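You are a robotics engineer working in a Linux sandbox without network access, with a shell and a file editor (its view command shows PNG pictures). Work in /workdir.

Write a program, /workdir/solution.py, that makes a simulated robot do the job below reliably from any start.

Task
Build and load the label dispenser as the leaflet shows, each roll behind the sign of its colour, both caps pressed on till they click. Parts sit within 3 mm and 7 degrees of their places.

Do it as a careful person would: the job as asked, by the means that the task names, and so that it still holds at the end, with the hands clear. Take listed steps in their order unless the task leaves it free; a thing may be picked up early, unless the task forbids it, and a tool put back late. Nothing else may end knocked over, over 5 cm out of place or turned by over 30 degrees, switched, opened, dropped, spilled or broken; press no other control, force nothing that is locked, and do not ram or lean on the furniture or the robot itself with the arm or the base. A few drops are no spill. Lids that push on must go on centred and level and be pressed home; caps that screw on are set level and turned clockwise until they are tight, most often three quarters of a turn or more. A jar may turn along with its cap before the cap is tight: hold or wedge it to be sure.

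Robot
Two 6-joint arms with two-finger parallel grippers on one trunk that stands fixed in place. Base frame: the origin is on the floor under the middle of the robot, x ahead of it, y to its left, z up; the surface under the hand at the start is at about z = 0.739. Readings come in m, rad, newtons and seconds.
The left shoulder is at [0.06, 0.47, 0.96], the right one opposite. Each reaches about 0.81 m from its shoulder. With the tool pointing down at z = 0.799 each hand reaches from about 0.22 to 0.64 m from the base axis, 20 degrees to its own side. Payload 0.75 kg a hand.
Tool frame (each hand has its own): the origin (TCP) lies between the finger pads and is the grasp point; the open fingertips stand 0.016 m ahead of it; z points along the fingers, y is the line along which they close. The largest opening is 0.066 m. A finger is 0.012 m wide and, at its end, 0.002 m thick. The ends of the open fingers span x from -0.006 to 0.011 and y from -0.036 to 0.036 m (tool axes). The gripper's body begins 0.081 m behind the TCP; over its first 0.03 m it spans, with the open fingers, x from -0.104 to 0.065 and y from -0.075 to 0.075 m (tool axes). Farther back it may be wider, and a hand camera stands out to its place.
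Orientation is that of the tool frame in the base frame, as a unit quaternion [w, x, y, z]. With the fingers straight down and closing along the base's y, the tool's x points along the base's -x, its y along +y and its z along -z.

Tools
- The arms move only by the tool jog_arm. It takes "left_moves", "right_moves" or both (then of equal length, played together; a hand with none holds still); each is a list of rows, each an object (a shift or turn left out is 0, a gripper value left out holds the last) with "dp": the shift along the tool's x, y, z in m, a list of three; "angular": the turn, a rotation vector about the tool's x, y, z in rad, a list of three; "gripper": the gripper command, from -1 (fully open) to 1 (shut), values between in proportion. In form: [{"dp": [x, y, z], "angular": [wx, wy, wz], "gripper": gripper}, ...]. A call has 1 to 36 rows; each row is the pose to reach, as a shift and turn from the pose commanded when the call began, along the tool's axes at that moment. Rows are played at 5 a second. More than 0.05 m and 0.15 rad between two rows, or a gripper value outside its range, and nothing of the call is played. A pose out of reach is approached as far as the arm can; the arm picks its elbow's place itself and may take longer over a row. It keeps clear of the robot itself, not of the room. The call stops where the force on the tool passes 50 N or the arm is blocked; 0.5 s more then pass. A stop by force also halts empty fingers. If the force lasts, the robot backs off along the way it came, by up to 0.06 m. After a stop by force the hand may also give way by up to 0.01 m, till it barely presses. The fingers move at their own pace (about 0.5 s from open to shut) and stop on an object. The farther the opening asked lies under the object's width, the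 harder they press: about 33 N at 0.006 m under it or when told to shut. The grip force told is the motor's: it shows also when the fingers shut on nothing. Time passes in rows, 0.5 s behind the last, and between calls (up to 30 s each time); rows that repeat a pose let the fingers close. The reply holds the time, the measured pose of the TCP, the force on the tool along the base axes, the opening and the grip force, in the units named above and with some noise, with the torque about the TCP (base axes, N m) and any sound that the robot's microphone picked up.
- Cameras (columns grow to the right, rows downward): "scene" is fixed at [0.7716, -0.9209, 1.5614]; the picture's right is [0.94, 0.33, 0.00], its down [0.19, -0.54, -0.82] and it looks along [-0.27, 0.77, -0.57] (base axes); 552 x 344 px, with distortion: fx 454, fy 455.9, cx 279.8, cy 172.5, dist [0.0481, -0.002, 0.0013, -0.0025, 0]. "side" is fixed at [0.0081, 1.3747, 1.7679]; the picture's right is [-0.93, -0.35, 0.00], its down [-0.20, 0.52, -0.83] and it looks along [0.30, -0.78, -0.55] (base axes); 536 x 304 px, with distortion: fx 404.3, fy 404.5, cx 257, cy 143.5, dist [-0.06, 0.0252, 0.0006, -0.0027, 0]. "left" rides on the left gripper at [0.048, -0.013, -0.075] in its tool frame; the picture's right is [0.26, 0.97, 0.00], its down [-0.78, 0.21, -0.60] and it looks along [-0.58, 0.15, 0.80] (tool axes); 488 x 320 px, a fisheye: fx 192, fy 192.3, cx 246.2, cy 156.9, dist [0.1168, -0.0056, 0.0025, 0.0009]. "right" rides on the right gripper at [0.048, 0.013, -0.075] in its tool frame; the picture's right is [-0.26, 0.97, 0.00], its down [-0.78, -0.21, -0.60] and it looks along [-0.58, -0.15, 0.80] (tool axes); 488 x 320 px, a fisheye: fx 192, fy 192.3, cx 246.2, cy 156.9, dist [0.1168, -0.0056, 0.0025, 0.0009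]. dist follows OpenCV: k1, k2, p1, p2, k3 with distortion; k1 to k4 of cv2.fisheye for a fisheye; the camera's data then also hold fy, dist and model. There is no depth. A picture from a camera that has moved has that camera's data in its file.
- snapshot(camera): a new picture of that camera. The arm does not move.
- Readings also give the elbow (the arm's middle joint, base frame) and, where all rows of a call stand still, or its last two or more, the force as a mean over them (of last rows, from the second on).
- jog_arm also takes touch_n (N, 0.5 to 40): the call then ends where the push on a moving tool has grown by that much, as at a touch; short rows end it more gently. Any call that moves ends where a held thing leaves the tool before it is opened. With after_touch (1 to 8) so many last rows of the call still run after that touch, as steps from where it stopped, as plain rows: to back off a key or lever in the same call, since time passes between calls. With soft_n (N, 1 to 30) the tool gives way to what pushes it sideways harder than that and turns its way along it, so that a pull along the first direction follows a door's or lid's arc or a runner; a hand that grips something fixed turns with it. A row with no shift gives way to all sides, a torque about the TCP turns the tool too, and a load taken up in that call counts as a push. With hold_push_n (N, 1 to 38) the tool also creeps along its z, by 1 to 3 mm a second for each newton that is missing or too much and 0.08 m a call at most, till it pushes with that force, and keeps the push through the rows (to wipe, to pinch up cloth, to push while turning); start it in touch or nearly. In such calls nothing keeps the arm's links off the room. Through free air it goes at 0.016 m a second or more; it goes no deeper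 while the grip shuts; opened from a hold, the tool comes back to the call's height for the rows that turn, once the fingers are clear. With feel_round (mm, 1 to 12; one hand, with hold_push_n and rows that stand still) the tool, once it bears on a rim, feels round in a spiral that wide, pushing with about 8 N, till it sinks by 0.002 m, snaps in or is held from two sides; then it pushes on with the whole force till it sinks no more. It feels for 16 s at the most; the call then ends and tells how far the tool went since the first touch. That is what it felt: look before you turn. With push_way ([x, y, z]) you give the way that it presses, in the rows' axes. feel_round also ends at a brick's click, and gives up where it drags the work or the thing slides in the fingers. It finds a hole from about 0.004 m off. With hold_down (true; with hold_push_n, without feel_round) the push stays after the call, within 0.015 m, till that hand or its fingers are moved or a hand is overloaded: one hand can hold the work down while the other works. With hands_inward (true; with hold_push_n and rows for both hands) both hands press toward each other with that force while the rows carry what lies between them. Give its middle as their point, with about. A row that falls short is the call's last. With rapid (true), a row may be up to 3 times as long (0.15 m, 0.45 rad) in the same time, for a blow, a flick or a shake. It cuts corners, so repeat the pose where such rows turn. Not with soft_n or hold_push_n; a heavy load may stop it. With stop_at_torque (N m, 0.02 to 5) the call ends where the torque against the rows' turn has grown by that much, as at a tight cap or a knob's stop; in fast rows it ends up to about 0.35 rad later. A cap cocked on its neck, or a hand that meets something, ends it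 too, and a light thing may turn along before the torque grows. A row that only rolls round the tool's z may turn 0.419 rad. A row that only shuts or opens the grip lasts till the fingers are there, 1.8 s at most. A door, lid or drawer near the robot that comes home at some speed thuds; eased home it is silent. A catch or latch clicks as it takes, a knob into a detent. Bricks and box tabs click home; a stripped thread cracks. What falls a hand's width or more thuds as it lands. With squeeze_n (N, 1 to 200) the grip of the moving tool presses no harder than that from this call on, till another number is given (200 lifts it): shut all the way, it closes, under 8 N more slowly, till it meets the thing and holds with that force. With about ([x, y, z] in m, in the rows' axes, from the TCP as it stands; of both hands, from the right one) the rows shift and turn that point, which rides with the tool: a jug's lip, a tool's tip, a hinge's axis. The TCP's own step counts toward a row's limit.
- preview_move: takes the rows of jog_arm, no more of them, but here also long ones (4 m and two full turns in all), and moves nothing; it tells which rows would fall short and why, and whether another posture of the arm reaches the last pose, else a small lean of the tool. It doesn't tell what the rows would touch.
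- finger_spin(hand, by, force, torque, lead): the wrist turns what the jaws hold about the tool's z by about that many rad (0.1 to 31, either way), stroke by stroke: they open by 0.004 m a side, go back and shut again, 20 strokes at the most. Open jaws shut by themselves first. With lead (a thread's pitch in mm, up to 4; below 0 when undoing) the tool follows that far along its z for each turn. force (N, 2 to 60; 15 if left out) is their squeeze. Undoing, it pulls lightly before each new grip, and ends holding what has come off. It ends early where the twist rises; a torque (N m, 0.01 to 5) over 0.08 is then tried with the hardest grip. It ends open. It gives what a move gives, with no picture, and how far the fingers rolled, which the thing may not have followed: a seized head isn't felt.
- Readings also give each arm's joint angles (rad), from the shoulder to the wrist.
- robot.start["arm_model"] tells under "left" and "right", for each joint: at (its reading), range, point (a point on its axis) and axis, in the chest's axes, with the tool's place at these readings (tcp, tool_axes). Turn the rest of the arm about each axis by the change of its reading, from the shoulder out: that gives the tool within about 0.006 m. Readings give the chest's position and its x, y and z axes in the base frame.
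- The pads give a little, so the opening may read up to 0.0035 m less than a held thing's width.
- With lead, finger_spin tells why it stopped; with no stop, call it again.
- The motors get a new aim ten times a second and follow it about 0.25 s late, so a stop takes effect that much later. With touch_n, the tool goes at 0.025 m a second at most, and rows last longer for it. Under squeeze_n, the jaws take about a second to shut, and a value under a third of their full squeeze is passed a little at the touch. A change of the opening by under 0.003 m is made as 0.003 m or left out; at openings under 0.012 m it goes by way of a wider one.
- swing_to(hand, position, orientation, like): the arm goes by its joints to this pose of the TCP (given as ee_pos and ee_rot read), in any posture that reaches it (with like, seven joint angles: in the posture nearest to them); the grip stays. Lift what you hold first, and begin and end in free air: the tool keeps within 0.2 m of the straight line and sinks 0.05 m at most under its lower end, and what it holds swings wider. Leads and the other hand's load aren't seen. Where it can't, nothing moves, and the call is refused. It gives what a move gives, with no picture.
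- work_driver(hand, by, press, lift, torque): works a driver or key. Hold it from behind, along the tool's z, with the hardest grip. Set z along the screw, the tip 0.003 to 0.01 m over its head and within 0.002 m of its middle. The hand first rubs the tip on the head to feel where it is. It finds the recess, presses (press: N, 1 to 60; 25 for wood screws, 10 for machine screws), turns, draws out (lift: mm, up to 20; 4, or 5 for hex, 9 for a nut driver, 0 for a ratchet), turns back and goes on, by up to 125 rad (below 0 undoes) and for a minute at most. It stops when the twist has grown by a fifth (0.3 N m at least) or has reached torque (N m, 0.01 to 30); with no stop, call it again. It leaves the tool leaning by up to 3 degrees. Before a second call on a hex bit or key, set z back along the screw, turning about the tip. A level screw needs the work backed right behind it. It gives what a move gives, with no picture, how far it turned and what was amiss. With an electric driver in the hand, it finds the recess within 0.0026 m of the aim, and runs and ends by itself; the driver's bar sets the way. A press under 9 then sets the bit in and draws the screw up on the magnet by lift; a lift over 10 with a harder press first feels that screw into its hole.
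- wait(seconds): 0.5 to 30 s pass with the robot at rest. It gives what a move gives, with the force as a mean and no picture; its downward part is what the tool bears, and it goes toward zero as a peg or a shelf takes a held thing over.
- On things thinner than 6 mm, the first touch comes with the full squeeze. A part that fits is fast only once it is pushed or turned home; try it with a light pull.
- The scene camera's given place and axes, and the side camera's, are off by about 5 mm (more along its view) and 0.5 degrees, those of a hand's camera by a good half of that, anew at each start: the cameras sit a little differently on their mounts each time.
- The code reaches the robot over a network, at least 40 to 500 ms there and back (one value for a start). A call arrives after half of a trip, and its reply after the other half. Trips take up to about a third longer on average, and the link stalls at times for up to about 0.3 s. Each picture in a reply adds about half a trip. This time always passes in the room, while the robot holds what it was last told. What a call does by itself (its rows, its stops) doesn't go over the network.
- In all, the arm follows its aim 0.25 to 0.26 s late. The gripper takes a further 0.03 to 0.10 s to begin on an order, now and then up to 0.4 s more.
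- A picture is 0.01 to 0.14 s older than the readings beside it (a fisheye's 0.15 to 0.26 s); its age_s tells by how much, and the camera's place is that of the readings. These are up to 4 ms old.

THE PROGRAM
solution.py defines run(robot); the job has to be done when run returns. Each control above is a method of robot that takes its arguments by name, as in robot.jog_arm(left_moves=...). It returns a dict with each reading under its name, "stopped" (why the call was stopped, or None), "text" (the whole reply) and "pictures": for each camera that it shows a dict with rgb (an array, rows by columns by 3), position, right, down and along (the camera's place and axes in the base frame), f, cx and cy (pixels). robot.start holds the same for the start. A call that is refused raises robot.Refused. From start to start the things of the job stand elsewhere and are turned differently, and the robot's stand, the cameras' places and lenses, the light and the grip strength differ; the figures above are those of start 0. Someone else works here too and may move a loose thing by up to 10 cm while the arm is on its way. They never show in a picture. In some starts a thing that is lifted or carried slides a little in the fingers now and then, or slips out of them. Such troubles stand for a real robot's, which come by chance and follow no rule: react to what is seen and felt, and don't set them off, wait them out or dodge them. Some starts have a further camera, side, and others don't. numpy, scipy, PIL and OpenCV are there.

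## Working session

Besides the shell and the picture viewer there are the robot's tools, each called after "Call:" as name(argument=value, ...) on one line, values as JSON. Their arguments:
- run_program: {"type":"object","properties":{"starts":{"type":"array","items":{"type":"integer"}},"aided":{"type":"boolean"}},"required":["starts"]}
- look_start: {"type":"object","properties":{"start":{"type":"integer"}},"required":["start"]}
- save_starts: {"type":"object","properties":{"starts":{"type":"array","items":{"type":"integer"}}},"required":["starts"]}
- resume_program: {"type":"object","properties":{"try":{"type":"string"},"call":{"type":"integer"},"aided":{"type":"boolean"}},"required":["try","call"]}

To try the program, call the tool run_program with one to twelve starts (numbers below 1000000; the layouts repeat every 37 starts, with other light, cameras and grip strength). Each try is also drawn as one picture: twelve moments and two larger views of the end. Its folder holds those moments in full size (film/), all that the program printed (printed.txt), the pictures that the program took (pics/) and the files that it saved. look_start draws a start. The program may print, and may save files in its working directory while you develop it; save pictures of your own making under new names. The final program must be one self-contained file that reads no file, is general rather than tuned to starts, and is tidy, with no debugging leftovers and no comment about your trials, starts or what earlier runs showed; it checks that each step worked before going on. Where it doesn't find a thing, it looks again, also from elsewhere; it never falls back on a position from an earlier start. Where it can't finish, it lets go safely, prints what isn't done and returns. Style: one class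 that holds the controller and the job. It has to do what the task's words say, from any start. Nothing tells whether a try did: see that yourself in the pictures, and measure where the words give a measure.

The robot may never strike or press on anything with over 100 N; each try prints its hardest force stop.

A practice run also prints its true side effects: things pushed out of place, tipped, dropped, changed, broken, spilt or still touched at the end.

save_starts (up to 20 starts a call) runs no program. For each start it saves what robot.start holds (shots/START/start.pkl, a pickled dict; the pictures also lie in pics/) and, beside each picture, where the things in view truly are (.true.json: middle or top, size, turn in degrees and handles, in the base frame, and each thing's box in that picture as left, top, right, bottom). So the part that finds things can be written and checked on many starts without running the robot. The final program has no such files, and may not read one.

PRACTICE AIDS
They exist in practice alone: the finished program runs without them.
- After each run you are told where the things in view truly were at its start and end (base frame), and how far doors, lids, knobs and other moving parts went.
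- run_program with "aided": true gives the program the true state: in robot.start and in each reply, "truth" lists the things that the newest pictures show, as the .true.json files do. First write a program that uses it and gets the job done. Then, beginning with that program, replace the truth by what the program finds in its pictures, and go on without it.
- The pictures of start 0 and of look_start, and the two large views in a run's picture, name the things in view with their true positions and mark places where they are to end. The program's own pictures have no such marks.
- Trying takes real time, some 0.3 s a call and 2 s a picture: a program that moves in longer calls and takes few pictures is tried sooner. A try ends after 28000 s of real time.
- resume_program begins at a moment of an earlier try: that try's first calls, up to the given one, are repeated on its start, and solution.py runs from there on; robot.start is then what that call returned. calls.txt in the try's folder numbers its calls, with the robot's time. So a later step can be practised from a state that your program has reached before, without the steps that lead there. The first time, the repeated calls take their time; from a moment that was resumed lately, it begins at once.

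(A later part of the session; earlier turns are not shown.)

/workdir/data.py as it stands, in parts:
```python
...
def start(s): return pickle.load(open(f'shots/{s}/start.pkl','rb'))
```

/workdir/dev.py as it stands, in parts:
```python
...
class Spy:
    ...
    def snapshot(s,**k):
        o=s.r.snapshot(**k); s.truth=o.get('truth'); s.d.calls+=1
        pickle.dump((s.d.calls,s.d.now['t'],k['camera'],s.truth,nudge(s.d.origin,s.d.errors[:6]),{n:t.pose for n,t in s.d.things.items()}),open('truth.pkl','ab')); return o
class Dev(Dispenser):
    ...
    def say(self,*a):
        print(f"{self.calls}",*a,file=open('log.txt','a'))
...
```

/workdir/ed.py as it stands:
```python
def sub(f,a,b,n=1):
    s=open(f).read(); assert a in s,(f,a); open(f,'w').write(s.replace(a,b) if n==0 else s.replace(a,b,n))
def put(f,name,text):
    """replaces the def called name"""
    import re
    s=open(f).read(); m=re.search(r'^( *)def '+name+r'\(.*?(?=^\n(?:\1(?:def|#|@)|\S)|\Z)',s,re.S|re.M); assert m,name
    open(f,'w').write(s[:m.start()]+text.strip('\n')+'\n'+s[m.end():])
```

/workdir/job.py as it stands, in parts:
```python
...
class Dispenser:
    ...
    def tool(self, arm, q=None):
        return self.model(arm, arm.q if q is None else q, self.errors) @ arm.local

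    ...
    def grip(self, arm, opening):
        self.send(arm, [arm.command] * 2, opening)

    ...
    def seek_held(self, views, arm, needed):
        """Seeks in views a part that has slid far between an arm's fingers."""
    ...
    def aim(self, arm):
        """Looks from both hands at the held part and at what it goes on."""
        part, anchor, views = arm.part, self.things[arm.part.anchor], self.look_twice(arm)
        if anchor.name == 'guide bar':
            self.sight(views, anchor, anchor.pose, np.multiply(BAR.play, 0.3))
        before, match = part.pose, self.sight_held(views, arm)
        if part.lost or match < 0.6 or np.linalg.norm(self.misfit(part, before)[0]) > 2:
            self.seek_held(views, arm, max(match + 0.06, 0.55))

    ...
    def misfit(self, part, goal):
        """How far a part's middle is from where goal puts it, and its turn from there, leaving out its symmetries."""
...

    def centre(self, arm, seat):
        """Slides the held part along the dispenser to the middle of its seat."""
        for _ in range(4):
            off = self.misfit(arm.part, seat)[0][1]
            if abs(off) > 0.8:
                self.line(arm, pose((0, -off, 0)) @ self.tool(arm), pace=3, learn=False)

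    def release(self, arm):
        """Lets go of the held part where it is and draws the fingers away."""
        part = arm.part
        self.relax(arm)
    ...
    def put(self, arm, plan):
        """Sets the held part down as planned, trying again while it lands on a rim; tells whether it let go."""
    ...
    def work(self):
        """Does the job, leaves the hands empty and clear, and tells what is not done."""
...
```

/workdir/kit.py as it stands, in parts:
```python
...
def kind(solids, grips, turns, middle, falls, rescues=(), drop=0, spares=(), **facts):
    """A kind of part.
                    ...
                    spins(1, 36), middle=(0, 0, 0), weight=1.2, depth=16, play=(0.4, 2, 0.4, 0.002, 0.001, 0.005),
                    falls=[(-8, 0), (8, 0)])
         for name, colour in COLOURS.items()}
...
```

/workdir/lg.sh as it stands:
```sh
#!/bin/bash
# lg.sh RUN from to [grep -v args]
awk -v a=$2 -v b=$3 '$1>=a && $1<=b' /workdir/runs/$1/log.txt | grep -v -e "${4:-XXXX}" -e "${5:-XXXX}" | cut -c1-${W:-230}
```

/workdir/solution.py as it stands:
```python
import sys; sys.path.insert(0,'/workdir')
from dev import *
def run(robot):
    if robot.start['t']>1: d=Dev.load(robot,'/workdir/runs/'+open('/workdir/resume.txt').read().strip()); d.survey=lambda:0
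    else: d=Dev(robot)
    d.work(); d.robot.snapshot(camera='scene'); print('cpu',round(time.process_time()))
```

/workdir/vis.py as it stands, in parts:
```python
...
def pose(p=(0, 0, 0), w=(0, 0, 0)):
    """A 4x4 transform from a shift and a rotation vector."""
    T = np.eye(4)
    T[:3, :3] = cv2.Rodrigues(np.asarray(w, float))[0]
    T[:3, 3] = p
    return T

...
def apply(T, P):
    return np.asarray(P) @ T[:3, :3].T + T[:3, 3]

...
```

```bash
cd /workdir && python3 - <<'E'
from ed import *
put('job.py','centre','''
    def centre(self, arm, seat):
        """Moves the held part along the dispenser to the middle of its seat, aiming farther while the joints stick."""
        lead = 0.0
        for _ in range(6):
            off = self.misfit(arm.part, seat)[0][1]
            if abs(off) > 0.7:
                lead = 0.7 * lead * (lead * off < 0) - off
                self.line(arm, pose((0, lead, 0)) @ self.tool(arm), pace=3, learn=False, rest=3)
''')
sub('job.py','''        if part.lost or match < 0.6 or np.linalg.norm(self.misfit(part, before)[0]) > 2:
            self.seek_held(views, arm, max(match + 0.06, 0.55))''','''        if part.lost or match < 0.55 or np.linalg.norm(self.misfit(part, before)[0]) > 2:
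            self.seek_held(views, arm, max(match + (0.06 if part.lost else 0.18), 0.55))''')
sub('kit.py',"falls=[(-8, 0), (8, 0)])","falls=[(-8, 0), (8, 0)], drop=4)")
E
grep -h -A1 "LOWER" runs/022_start{1,36,29}/log.txt | grep -c . ; grep -h -B4 "SEAT.*roll " runs/022_start{1,36}/log.txt | grep SUNK; ./lg.sh 022_start32 548 580 look settle | cut -c1-170
cat > dropper.py <<'E'
import sys; sys.path.insert(0,'/workdir')
from dev import *
class Dropper(Dev):
    """the whole job, with some parts let go on purpose early in their first lift"""
    def line(self,arm,T,**how):
        part=arm.part
        if part and not hasattr(part,'tried') and abs(T[2,3]-self.tool(arm)[2,3]-55)<.01:
            part.tried=True
            if self.rng.random()<(.5 if 'sign' in part.name else .25):
                h=self.rng.uniform(8,40); super().line(arm,pose((0,0,h))@self.tool(arm),pace=6)
                arm.part=None; self.grip(arm,min(part.width+3,66)); super().line(arm,pose((0,0,h))@T,pace=10); self.say('DROP',part.name,round(h),apply(part.pose,part.kind.middle))
                arm.part=part; return self.grip(arm,0)
        super().line(arm,T,**how)
def run(robot):
    d=Dropper(robot); d.rng=np.random.default_rng(int(robot.start['left_ee_pos'][0]*1e4)); d.work(); d.robot.snapshot(camera='scene')
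E
cp dropper.py solution.py
```

```text
143
400   SUNK True [0.8 1.0 1.4 | 3 -0 -2]
436   SUNK True [0.3 -0.4 1.1 | 1 -0 4]
471   SUNK True [0.1 0.6 1.6 | 5 -0 -2]
454   SUNK True [0.5 0.3 2.1 | 1 -0 3]
490   SUNK True [-0.1 -1.2 1.3 | 4 -0 -5]
524   SUNK True [-0.9 1.2 0.5 | 6 -0 10]
555   LOWER 7:(1.1 0.3 6.6 F3) 4:(0.6 0.4 5.1 F-5) 0:(0.5 1.1 1.3 F4) -0:(0.9 1.3 3.8 F-3) P2_3:(0.9 -1.0 4.4 F-1)  -6 0 1]
557     sight guide bar True 322 0.89 [-0.0 -0.1 -0.0 | -0 0 0] 322 0.90 [-0.0 -0.2 -0.0 | -0 0 -0] at [-24.7 0.0 28.0 | 0 -0 -2]
557     sight red sign True 69 0.80 [-0.5 -0.1 0.2 | 0 1 -1] 69 0.90 [-0.6 -0.3 0.3 | -3 8 -0] at [-23.9 59.1 35.2 | -3 1 -2]
557   SUNK False [0.7 -0.9 4.3 | -3 1 -0]
561     sight guide bar True 339 0.93 [0.0 -0.2 -0.0 | -0 0 0] 339 0.92 [0.0 -0.4 -0.0 | -0 0 0] at [-24.7 -0.2 28.0 | 0 -0 -2]
561     sight red sign True 90 0.71 [0.4 0.0 -0.5 | -1 12 -0] 90 0.62 [0.5 -0.1 -0.8 | -7 16 -5] at [-22.9 60.0 51.7 | 14 -9 -4]
566   LOWER 8:(0.0 1.1 10.0 F4) 4:(-0.8 -0.1 3.3 F3) 1:(-0.0 0.5 3.5 F3) P2_3:(1.0 0.3 7.2 F-1)  -1 -5 3]
568     sight guide bar True 314 0.90 [0.0 -0.1 -0.0 | -0 0 -1] 314 0.90 [0.0 -0.3 -0.0 | -0 0 -1] at [-24.6 -0.3 28.0 | -0 -0 -3]
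568     sight red sign True 71 0.85 [-0.4 -0.1 0.5 | 0 -8 -0] 71 0.88 [-0.4 -0.2 0.6 | -2 -10 1] at [-23.6 59.9 37.5 | -6 -5 0]
568   SUNK False [0.7 0.3 6.6 | -6 -5 3]
572     sight guide bar True 314 0.92 [0.1 -0.0 -0.0 | -0 0 0] 314 0.93 [0.1 -0.0 -0.0 | -0 0 0] at [-24.6 -0.3 28.0 | -0 -0 -3]
572     sight red sign True 93 0.72 [0.5 -0.1 -0.3 | 0 5 -0] 93 0.63 [0.7 -0.1 -0.4 | -0 6 -2] at [-24.6 61.7 53.5 | 8 -3 2]
580   LOWER 8:(-0.3 -0.4 7.1 F3) 4:(-1.1 -0.7 1.3 F2) 1:(-0.6 -0.1 1.0 F3) -0:(-0.1 1.0 1.0 F4)  4 -1 6]
```

Call:
run_program(starts=[0,14,17,21,22,23,24,25], aided=true)

```text
start 0: the program ran to its end; ended at 1840 s after 633 calls; force stops 0; side effects: none; picture: runs/023_start0/film.png
truly, at the start (base frame, m): divider plate middle [0.514, 0.393, 0.779], turned -87.0 degrees; divider plate middle [0.517, 0.348, 0.779], turned -87.0 degrees; divider plate middle [0.519, 0.303, 0.779], turned -87.0 degrees; divider plate middle [0.521, 0.258, 0.779], turned -87.0 degrees; roller middle [0.345, 0.316, 0.767], turned -87.0 degrees; roller middle [0.401, 0.319, 0.767], turned -87.0 degrees; sticker roll middle [0.556, -0.198, 0.786], turned -87.0 degrees; lane sign middle [0.455, -0.279, 0.769], turned -87.0 degrees; sticker roll middle [0.56, -0.283, 0.786], turned -87.0 degrees; lane sign middle [0.447, -0.129, 0.769], turned -87.0 degrees; sticker roll middle [0.551, -0.114, 0.786], turned -87.0 degrees; lane sign middle [0.451, -0.204, 0.769], turned -87.0 degrees; guide bar middle [0.352, 0.056, 0.765], turned -87.0 degrees; push cap middle [0.367, -0.143, 0.76], turned -87.0 degrees; push cap middle [0.371, -0.213, 0.76], turned -87.0 degrees; dispenser kit board middle [0.457, 0.062, 0.753], turned -87.0 degrees
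truly, at the end (base frame, m): divider plate middle [0.516, 0.155, 0.785], turned -87.0 degrees; divider plate middle [0.519, 0.095, 0.785], turned -87.0 degrees; divider plate middle [0.522, 0.035, 0.785], turned -87.0 degrees; divider plate middle [0.526, -0.025, 0.785], turned -87.0 degrees; roller middle [0.547, 0.067, 0.802], turned -87.0 degrees; roller middle [0.494, 0.064, 0.802], turned -87.0 degrees; sticker roll middle [0.517, 0.126, 0.833], turned -87.0 degrees; lane sign middle [0.43, 0.122, 0.8], turned -87.0 degrees; sticker roll middle [0.521, 0.068, 0.833], turned -87.0 degrees; lane sign middle [0.433, 0.061, 0.8], turned -87.0 degrees; sticker roll middle [0.524, 0.005, 0.833], turned -87.0 degrees; lane sign middle [0.437, 0.001, 0.8], turned -87.0 degrees; guide bar middle [0.433, 0.061, 0.785], turned -87.0 degrees; push cap middle [0.428, 0.158, 0.8], turned 152.0 degrees; push cap middle [0.438, -0.038, 0.8], turned 77.0 degrees
The dispenser is built and loaded.

start 14: the program ran to its end; ended at 1736 s after 658 calls; force stops 0; side effects: none; picture: runs/023_start14/film.png
truly, at the start (base frame, m): divider plate middle [0.52, 0.26, 0.779], turned -95.0 degrees; divider plate middle [0.516, 0.215, 0.779], turned -95.0 degrees; divider plate middle [0.512, 0.171, 0.779], turned -95.0 degrees; divider plate middle [0.508, 0.126, 0.779], turned -95.0 degrees; roller middle [0.341, 0.207, 0.767], turned -95.0 degrees; roller middle [0.397, 0.203, 0.767], turned -95.0 degrees; sticker roll middle [0.48, -0.331, 0.786], turned -95.0 degrees; lane sign middle [0.369, -0.397, 0.769], turned -95.0 degrees; sticker roll middle [0.473, -0.416, 0.786], turned -95.0 degrees; lane sign middle [0.382, -0.248, 0.769], turned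 -95.0 degrees; sticker roll middle [0.487, -0.246, 0.786], turned -95.0 degrees; lane sign middle [0.375, -0.322, 0.769], turned -95.0 degrees; guide bar middle [0.313, -0.051, 0.765], turned -95.0 degrees; push cap middle [0.317, -0.256, 0.76], turned -43.0 degrees; push cap middle [0.317, -0.306, 0.76], turned -54.0 degrees; dispenser kit board middle [0.417, -0.06, 0.753], turned -95.0 degrees
truly, at the end (base frame, m): divider plate middle [0.488, 0.024, 0.785], turned -95.0 degrees; divider plate middle [0.483, -0.035, 0.785], turned -95.0 degrees; divider plate middle [0.478, -0.095, 0.785], turned 85.0 degrees; divider plate middle [0.473, -0.155, 0.785], turned 85.0 degrees; roller middle [0.508, -0.067, 0.802], turned -95.0 degrees; roller middle [0.454, -0.063, 0.802], turned -95.0 degrees; sticker roll middle [0.486, -0.005, 0.833], turned -95.0 degrees; lane sign middle [0.399, 0.003, 0.8], turned -95.0 degrees; sticker roll middle [0.481, -0.065, 0.833], turned -95.0 degrees; lane sign middle [0.394, -0.057, 0.8], turned -95.0 degrees; sticker roll middle [0.476, -0.124, 0.833], turned -95.0 degrees; lane sign middle [0.389, -0.117, 0.8], turned -95.0 degrees; guide bar middle [0.394, -0.057, 0.785], turned -95.0 degrees; push cap middle [0.385, -0.155, 0.8], turned -108.0 degrees; push cap middle [0.402, 0.04, 0.8], turned 141.0 degrees
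The dispenser is built and loaded.

start 17: the program crashed; ended at 279 s after 88 calls; force stops 0; side effects: none; picture: runs/023_start17/film.png
truly, at the start (base frame, m): divider plate middle [0.469, 0.293, 0.784], turned -86.0 degrees; divider plate middle [0.472, 0.248, 0.784], turned -86.0 degrees; divider plate middle [0.476, 0.204, 0.784], turned -86.0 degrees; divider plate middle [0.479, 0.159, 0.784], turned -86.0 degrees; roller middle [0.301, 0.213, 0.772], turned -86.0 degrees; roller middle [0.357, 0.217, 0.772], turned -86.0 degrees; sticker roll middle [0.522, -0.297, 0.791], turned -86.0 degrees; lane sign middle [0.423, -0.379, 0.774], turned -86.0 degrees; sticker roll middle [0.529, -0.382, 0.791], turned -86.0 degrees; lane sign middle [0.412, -0.23, 0.774], turned -86.0 degrees; sticker roll middle [0.516, -0.212, 0.791], turned -86.0 degrees; lane sign middle [0.418, -0.305, 0.774], turned -86.0 degrees; guide bar middle [0.313, -0.047, 0.77], turned -86.0 degrees; push cap middle [0.348, -0.225, 0.765], turned 79.0 degrees; push cap middle [0.338, -0.315, 0.765], turned -86.0 degrees; dispenser kit board middle [0.418, -0.039, 0.758], turned -86.0 degrees
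truly, at the end (base frame, m): divider plate middle [0.469, 0.293, 0.784], turned -86.0 degrees; divider plate middle [0.472, 0.248, 0.784], turned -86.0 degrees; divider plate middle [0.463, 0.207, 0.769], turned -170.0 degrees; divider plate middle [0.489, -0.124, 0.79], turned 94.0 degrees; roller middle [0.301, 0.213, 0.772], turned -86.0 degrees; roller middle [0.357, 0.217, 0.772], turned -86.0 degrees; sticker roll middle [0.522, -0.297, 0.791], turned -86.0 degrees; lane sign middle [0.423, -0.379, 0.774], turned -86.0 degrees; sticker roll middle [0.529, -0.382, 0.791], turned -86.0 degrees; lane sign middle [0.412, -0.23, 0.774], turned -86.0 degrees; sticker roll middle [0.516, -0.212, 0.791], turned -86.0 degrees; lane sign middle [0.418, -0.305, 0.774], turned -86.0 degrees; guide bar middle [0.313, -0.047, 0.77], turned -86.0 degrees; push cap middle [0.348, -0.225, 0.765], turned 79.0 degrees; push cap middle [0.338, -0.315, 0.765], turned -86.0 degrees; dispenser kit board middle [0.418, -0.039, 0.758], turned -86.0 degrees
Traceback (most recent call last):
  File "solution.py", line 15, in run
    d=Dropper(robot); d.rng=np.random.default_rng(int(robot.start['left_ee_pos'][0]*1e4)); d.work(); d.robot.snapshot(camera='scene')
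                                                                                           ~~~~~~^^
  File "/workdir/job.py", line 814, in work
    self.attempt(self.build)
    ~~~~~~~~~~~~^^^^^^^^^^^^
  File "/workdir/job.py", line 825, in attempt
    step(*arguments)
    ~~~~^^^^^^^^^^^^
  File "/workdir/job.py", line 803, in build
    self.mount(part)
    ~~~~~~~~~~^^^^^^
  File "/workdir/job.py", line 761, in mount
    self.advance(part)
    ~~~~~~~~~~~~^^^^^^
  File "/workdir/dev.py", line 103, in advance
    try: super().advance(part)
         ~~~~~~~~~~~~~~~^^^^^^
  File "/workdir/job.py", line 720, in advance
    plan = self.route(part)
  File "/workdir/dev.py", line 54, in route
    t=time.process_time(); p=super().route(part); o=f'plan {part.name} {time.process_time()-t:.1f}s cost {p.cost:.1f}'
                             ~~~~~~~~~~~~~^^^^^^
  File "/workdir/job.py", line 474, in route
    best = self.plan(part, self.target(part))
  File "/workdir/job.py", line 461, in plan
    for n in np.argsort(start.floor + end.floor):
                        ~~~~~~~~~~~~^~~~~~~~~~~
ValueError: operands could not be broadcast together with shapes (514,) (434,)

start 21: the program crashed; ended at 306 s after 126 calls; force stops 0; side effects: none; picture: runs/023_start21/film.png
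truly, at the start (base frame, m): divider plate middle [0.492, 0.352, 0.789], turned -92.0 degrees; divider plate middle [0.491, 0.307, 0.789], turned -92.0 degrees; divider plate middle [0.49, 0.262, 0.789], turned -92.0 degrees; divider plate middle [0.488, 0.217, 0.789], turned -92.0 degrees; roller middle [0.317, 0.289, 0.777], turned -92.0 degrees; roller middle [0.373, 0.288, 0.777], turned -92.0 degrees; sticker roll middle [0.485, -0.241, 0.796], turned -92.0 degrees; lane sign middle [0.378, -0.313, 0.779], turned -92.0 degrees; sticker roll middle [0.483, -0.326, 0.796], turned -92.0 degrees; lane sign middle [0.382, -0.163, 0.779], turned -92.0 degrees; sticker roll middle [0.488, -0.156, 0.796], turned -92.0 degrees; lane sign middle [0.38, -0.238, 0.779], turned -92.0 degrees; guide bar middle [0.303, 0.029, 0.775], turned -92.0 degrees; push cap middle [0.302, -0.171, 0.77], turned -92.0 degrees; push cap middle [0.3, -0.241, 0.77], turned -92.0 degrees; dispenser kit board middle [0.408, 0.026, 0.763], turned -92.0 degrees
truly, at the end (base frame, m): divider plate middle [0.492, 0.355, 0.789], turned -92.0 degrees; divider plate middle [0.492, 0.328, 0.784], turned -92.0 degrees; divider plate middle [0.471, -0.006, 0.795], turned -92.0 degrees; divider plate middle [0.469, -0.065, 0.795], turned -92.0 degrees; roller middle [0.317, 0.289, 0.777], turned -92.0 degrees; roller middle [0.373, 0.288, 0.777], turned -92.0 degrees; sticker roll middle [0.485, -0.241, 0.796], turned -92.0 degrees; lane sign middle [0.378, -0.313, 0.779], turned -92.0 degrees; sticker roll middle [0.483, -0.326, 0.796], turned -92.0 degrees; lane sign middle [0.382, -0.163, 0.779], turned -92.0 degrees; sticker roll middle [0.488, -0.156, 0.796], turned -92.0 degrees; lane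 sign middle [0.38, -0.238, 0.779], turned -92.0 degrees; guide bar middle [0.303, 0.029, 0.775], turned -92.0 degrees; push cap middle [0.302, -0.171, 0.77], turned -92.0 degrees; push cap middle [0.3, -0.241, 0.77], turned -92.0 degrees; dispenser kit board middle [0.408, 0.026, 0.763], turned -92.0 degrees
Traceback (most recent call last):
  File "solution.py", line 15, in run
    d=Dropper(robot); d.rng=np.random.default_rng(int(robot.start['left_ee_pos'][0]*1e4)); d.work(); d.robot.snapshot(camera='scene')
                                                                                           ~~~~~~^^
  File "/workdir/job.py", line 814, in work
    self.attempt(self.build)
    ~~~~~~~~~~~~^^^^^^^^^^^^
  File "/workdir/job.py", line 825, in attempt
    step(*arguments)
    ~~~~^^^^^^^^^^^^
  File "/workdir/job.py", line 803, in build
    self.mount(part)
    ~~~~~~~~~~^^^^^^
  File "/workdir/job.py", line 761, in mount
    self.advance(part)
    ~~~~~~~~~~~~^^^^^^
  File "/workdir/dev.py", line 103, in advance
    try: super().advance(part)
         ~~~~~~~~~~~~~~~^^^^^^
  File "/workdir/job.py", line 720, in advance
    plan = self.route(part)
  File "/workdir/dev.py", line 54, in route
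    t=time.process_time(); p=super().route(part); o=f'plan {part.name} {time.process_time()-t:.1f}s cost {p.cost:.1f}'
                             ~~~~~~~~~~~~~^^^^^^
  File "/workdir/job.py", line 474, in route
    best = self.plan(part, self.target(part))
  File "/workdir/job.py", line 461, in plan
    for n in np.argsort(start.floor + end.floor):
                        ~~~~~~~~~~~~^~~~~~~~~~~
ValueError: operands could not be broadcast together with shapes (514,) (434,)

start 22: the program ran to its end; ended at 1490 s after 613 calls; force stops 0; side effects: none; picture: runs/023_start22/film.png
truly, at the start (base frame, m): divider plate middle [0.457, 0.416, 0.77], turned -83.0 degrees; divider plate middle [0.463, 0.371, 0.77], turned -83.0 degrees; divider plate middle [0.468, 0.327, 0.77], turned -83.0 degrees; divider plate middle [0.473, 0.282, 0.77], turned -83.0 degrees; roller middle [0.293, 0.328, 0.758], turned -83.0 degrees; roller middle [0.349, 0.335, 0.758], turned -83.0 degrees; sticker roll middle [0.538, -0.171, 0.777], turned -83.0 degrees; lane sign middle [0.442, -0.258, 0.76], turned -83.0 degrees; sticker roll middle [0.548, -0.255, 0.777], turned -83.0 degrees; lane sign middle [0.424, -0.109, 0.76], turned -83.0 degrees; sticker roll middle [0.528, -0.087, 0.777], turned -83.0 degrees; lane sign middle [0.433, -0.184, 0.76], turned -83.0 degrees; guide bar middle [0.317, 0.069, 0.757], turned -83.0 degrees; push cap middle [0.346, -0.129, 0.752], turned -83.0 degrees; push cap middle [0.355, -0.198, 0.752], turned -83.0 degrees; dispenser base middle [0.461, 0.087, 0.767], turned -83.0 degrees
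truly, at the end (base frame, m): divider plate middle [0.474, 0.179, 0.776], turned -83.0 degrees; divider plate middle [0.481, 0.119, 0.776], turned 97.0 degrees; divider plate middle [0.488, 0.06, 0.776], turned -83.0 degrees; divider plate middle [0.495, 0.0, 0.776], turned -83.0 degrees; roller middle [0.511, 0.092, 0.793], turned -83.0 degrees; roller middle [0.458, 0.086, 0.793], turned -83.0 degrees; sticker roll middle [0.477, 0.149, 0.824], turned -83.0 degrees; lane sign middle [0.391, 0.139, 0.791], turned -83.0 degrees; sticker roll middle [0.484, 0.09, 0.824], turned -83.0 degrees; lane sign middle [0.398, 0.08, 0.791], turned -84.0 degrees; sticker roll middle [0.492, 0.029, 0.824], turned -83.0 degrees; lane sign middle [0.404, 0.02, 0.791], turned -83.0 degrees; guide bar middle [0.397, 0.08, 0.777], turned -83.0 degrees; push cap middle [0.385, 0.176, 0.792], turned 68.0 degrees; push cap middle [0.408, -0.018, 0.792], turned 97.0 degrees; red t-shirt middle [0.631, 0.619, 0.767], its own corners (two of the hem, then the upper outer ends) [[0.563, 0.617, 0.736], [0.624, 0.618, 0.736], [0.675, 0.534, 0.738], [0.567, 0.674, 0.736]], the middle of its top edge [0.735, 0.608, 0.736], 19% lying open
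The dispenser is built and loaded.

start 23: the program ran to its end; ended at 1614 s after 635 calls; force stops 0; side effects: none; picture: runs/023_start23/film.png
truly, at the start (base frame, m): divider plate middle [0.457, 0.418, 0.786], turned -88.0 degrees; divider plate middle [0.459, 0.373, 0.786], turned -88.0 degrees; divider plate middle [0.46, 0.328, 0.786], turned -88.0 degrees; divider plate middle [0.462, 0.284, 0.786], turned -88.0 degrees; roller middle [0.287, 0.343, 0.775], turned -88.0 degrees; roller middle [0.343, 0.346, 0.775], turned -88.0 degrees; sticker roll middle [0.492, -0.173, 0.794], turned -88.0 degrees; lane sign middle [0.39, -0.253, 0.776], turned -88.0 degrees; sticker roll middle [0.496, -0.258, 0.794], turned -88.0 degrees; lane sign middle [0.384, -0.103, 0.776], turned -88.0 degrees; sticker roll middle [0.488, -0.088, 0.794], turned -88.0 degrees; lane sign middle [0.387, -0.178, 0.776], turned -88.0 degrees; guide bar middle [0.291, 0.083, 0.773], turned -88.0 degrees; push cap middle [0.304, -0.116, 0.768], turned -88.0 degrees; push cap middle [0.308, -0.186, 0.768], turned -88.0 degrees; dispenser base middle [0.436, 0.09, 0.783], turned -88.0 degrees
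truly, at the end (base frame, m): divider plate middle [0.455, 0.181, 0.792], turned -87.0 degrees; divider plate middle [0.458, 0.121, 0.792], turned -87.0 degrees; divider plate middle [0.461, 0.061, 0.792], turned -87.0 degrees; divider plate middle [0.463, 0.001, 0.792], turned -87.0 degrees; roller middle [0.486, 0.091, 0.81], turned -87.0 degrees; roller middle [0.433, 0.09, 0.81], turned -87.0 degrees; sticker roll middle [0.457, 0.152, 0.84], turned -87.0 degrees; lane sign middle [0.37, 0.148, 0.807], turned -87.0 degrees; sticker roll middle [0.46, 0.091, 0.84], turned -87.0 degrees; lane sign middle [0.372, 0.088, 0.807], turned -88.0 degrees; sticker roll middle [0.462, 0.031, 0.84], turned -87.0 degrees; lane sign middle [0.375, 0.028, 0.807], turned -88.0 degrees; guide bar middle [0.372, 0.088, 0.793], turned -88.0 degrees; push cap middle [0.368, 0.185, 0.808], turned 93.0 degrees; push cap middle [0.376, -0.011, 0.808], turned 93.0 degrees; dispenser kit board middle [0.396, 0.088, 0.761], turned -88.0 degrees
The dispenser is built and loaded.

start 24: the program ran to its end; ended at 1464 s after 626 calls; force stops 0; side effects: none; picture: runs/023_start24/film.png
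truly, at the start (base frame, m): divider plate middle [0.481, 0.436, 0.775], turned -85.0 degrees; divider plate middle [0.485, 0.391, 0.775], turned -85.0 degrees; divider plate middle [0.488, 0.346, 0.775], turned -85.0 degrees; divider plate middle [0.492, 0.302, 0.775], turned -85.0 degrees; roller middle [0.314, 0.355, 0.764], turned -85.0 degrees; roller middle [0.37, 0.36, 0.764], turned -85.0 degrees; sticker roll middle [0.538, -0.154, 0.782], turned -85.0 degrees; lane sign middle [0.439, -0.237, 0.765], turned -85.0 degrees; sticker roll middle [0.544, -0.239, 0.782], turned -85.0 degrees; lane sign middle [0.427, -0.087, 0.765], turned -85.0 degrees; sticker roll middle [0.531, -0.069, 0.782], turned -85.0 degrees; lane sign middle [0.433, -0.162, 0.765], turned -85.0 degrees; guide bar middle [0.327, 0.095, 0.762], turned -85.0 degrees; push cap middle [0.348, -0.104, 0.757], turned -85.0 degrees; push cap middle [0.354, -0.173, 0.757], turned -85.0 degrees; dispenser base middle [0.472, 0.107, 0.772], turned -85.0 degrees
truly, at the end (base frame, m): divider plate middle [0.489, 0.198, 0.781], turned -85.0 degrees; divider plate middle [0.494, 0.138, 0.781], turned -85.0 degrees; divider plate middle [0.499, 0.079, 0.781], turned -85.0 degrees; divider plate middle [0.504, 0.019, 0.781], turned -85.0 degrees; roller middle [0.523, 0.111, 0.799], turned -85.0 degrees; roller middle [0.47, 0.106, 0.799], turned -85.0 degrees; sticker roll middle [0.491, 0.169, 0.829], turned -85.0 degrees; lane sign middle [0.403, 0.162, 0.796], turned -85.0 degrees; sticker roll middle [0.496, 0.109, 0.829], turned -85.0 degrees; lane sign middle [0.409, 0.102, 0.796], turned -86.0 degrees; sticker roll middle [0.501, 0.049, 0.829], turned -85.0 degrees; lane sign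 middle [0.414, 0.043, 0.796], turned -85.0 degrees; guide bar middle [0.408, 0.102, 0.782], turned -85.0 degrees; push cap middle [0.4, 0.199, 0.797], turned -176.0 degrees; push cap middle [0.416, 0.004, 0.797], turned 79.0 degrees; dispenser kit board middle [0.432, 0.104, 0.75], turned -85.0 degrees
The dispenser is built and loaded.

start 25: the program crashed; ended at 356 s after 127 calls; force stops 0; side effects: none; picture: runs/023_start25/film.png
truly, at the start (base frame, m): divider plate middle [0.469, 0.329, 0.776], turned -88.0 degrees; divider plate middle [0.47, 0.284, 0.776], turned -88.0 degrees; divider plate middle [0.472, 0.239, 0.776], turned -88.0 degrees; divider plate middle [0.473, 0.194, 0.776], turned -88.0 degrees; roller middle [0.298, 0.256, 0.764], turned -88.0 degrees; roller middle [0.354, 0.258, 0.764], turned -88.0 degrees; sticker roll middle [0.498, -0.263, 0.783], turned -88.0 degrees; lane sign middle [0.395, -0.341, 0.766], turned -88.0 degrees; sticker roll middle [0.501, -0.348, 0.783], turned -88.0 degrees; lane sign middle [0.391, -0.191, 0.766], turned -88.0 degrees; sticker roll middle [0.495, -0.178, 0.783], turned -88.0 degrees; lane sign middle [0.393, -0.266, 0.766], turned -88.0 degrees; guide bar middle [0.299, -0.004, 0.762], turned -88.0 degrees; push cap middle [0.311, -0.204, 0.757], turned -88.0 degrees; push cap middle [0.313, -0.274, 0.757], turned -88.0 degrees; dispenser kit board middle [0.404, -0.001, 0.75], turned -88.0 degrees
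truly, at the end (base frame, m): divider plate middle [0.469, 0.333, 0.776], turned -88.0 degrees; divider plate middle [0.469, 0.305, 0.771], turned -88.0 degrees; divider plate middle [0.469, -0.029, 0.782], turned -88.0 degrees; divider plate middle [0.471, -0.088, 0.782], turned 92.0 degrees; roller middle [0.298, 0.256, 0.764], turned -88.0 degrees; roller middle [0.354, 0.258, 0.764], turned -88.0 degrees; sticker roll middle [0.498, -0.263, 0.783], turned -88.0 degrees; lane sign middle [0.395, -0.341, 0.766], turned -88.0 degrees; sticker roll middle [0.501, -0.348, 0.783], turned -88.0 degrees; lane sign middle [0.391, -0.191, 0.766], turned -88.0 degrees; sticker roll middle [0.495, -0.178, 0.783], turned -88.0 degrees; lane sign middle [0.393, -0.266, 0.766], turned -88.0 degrees; guide bar middle [0.299, -0.004, 0.762], turned -88.0 degrees; push cap middle [0.311, -0.204, 0.757], turned -88.0 degrees; push cap middle [0.313, -0.274, 0.757], turned -88.0 degrees; dispenser kit board middle [0.404, -0.001, 0.75], turned -88.0 degrees
Traceback (most recent call last):
  File "solution.py", line 15, in run
    d=Dropper(robot); d.rng=np.random.default_rng(int(robot.start['left_ee_pos'][0]*1e4)); d.work(); d.robot.snapshot(camera='scene')
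                                                                                           ~~~~~~^^
  File "/workdir/job.py", line 814, in work
    self.attempt(self.build)
    ~~~~~~~~~~~~^^^^^^^^^^^^
  File "/workdir/job.py", line 825, in attempt
    step(*arguments)
    ~~~~^^^^^^^^^^^^
  File "/workdir/job.py", line 803, in build
    self.mount(part)
    ~~~~~~~~~~^^^^^^
  File "/workdir/job.py", line 761, in mount
    self.advance(part)
    ~~~~~~~~~~~~^^^^^^
  File "/workdir/dev.py", line 103, in advance
    try: super().advance(part)
         ~~~~~~~~~~~~~~~^^^^^^
  File "/workdir/job.py", line 720, in advance
    plan = self.route(part)
  File "/workdir/dev.py", line 54, in route
    t=time.process_time(); p=super().route(part); o=f'plan {part.name} {time.process_time()-t:.1f}s cost {p.cost:.1f}'
                             ~~~~~~~~~~~~~^^^^^^
  File "/workdir/job.py", line 474, in route
    best = self.plan(part, self.target(part))
  File "/workdir/job.py", line 461, in plan
    for n in np.argsort(start.floor + end.floor):
                        ~~~~~~~~~~~~^~~~~~~~~~~
ValueError: operands could not be broadcast together with shapes (514,) (434,)
```

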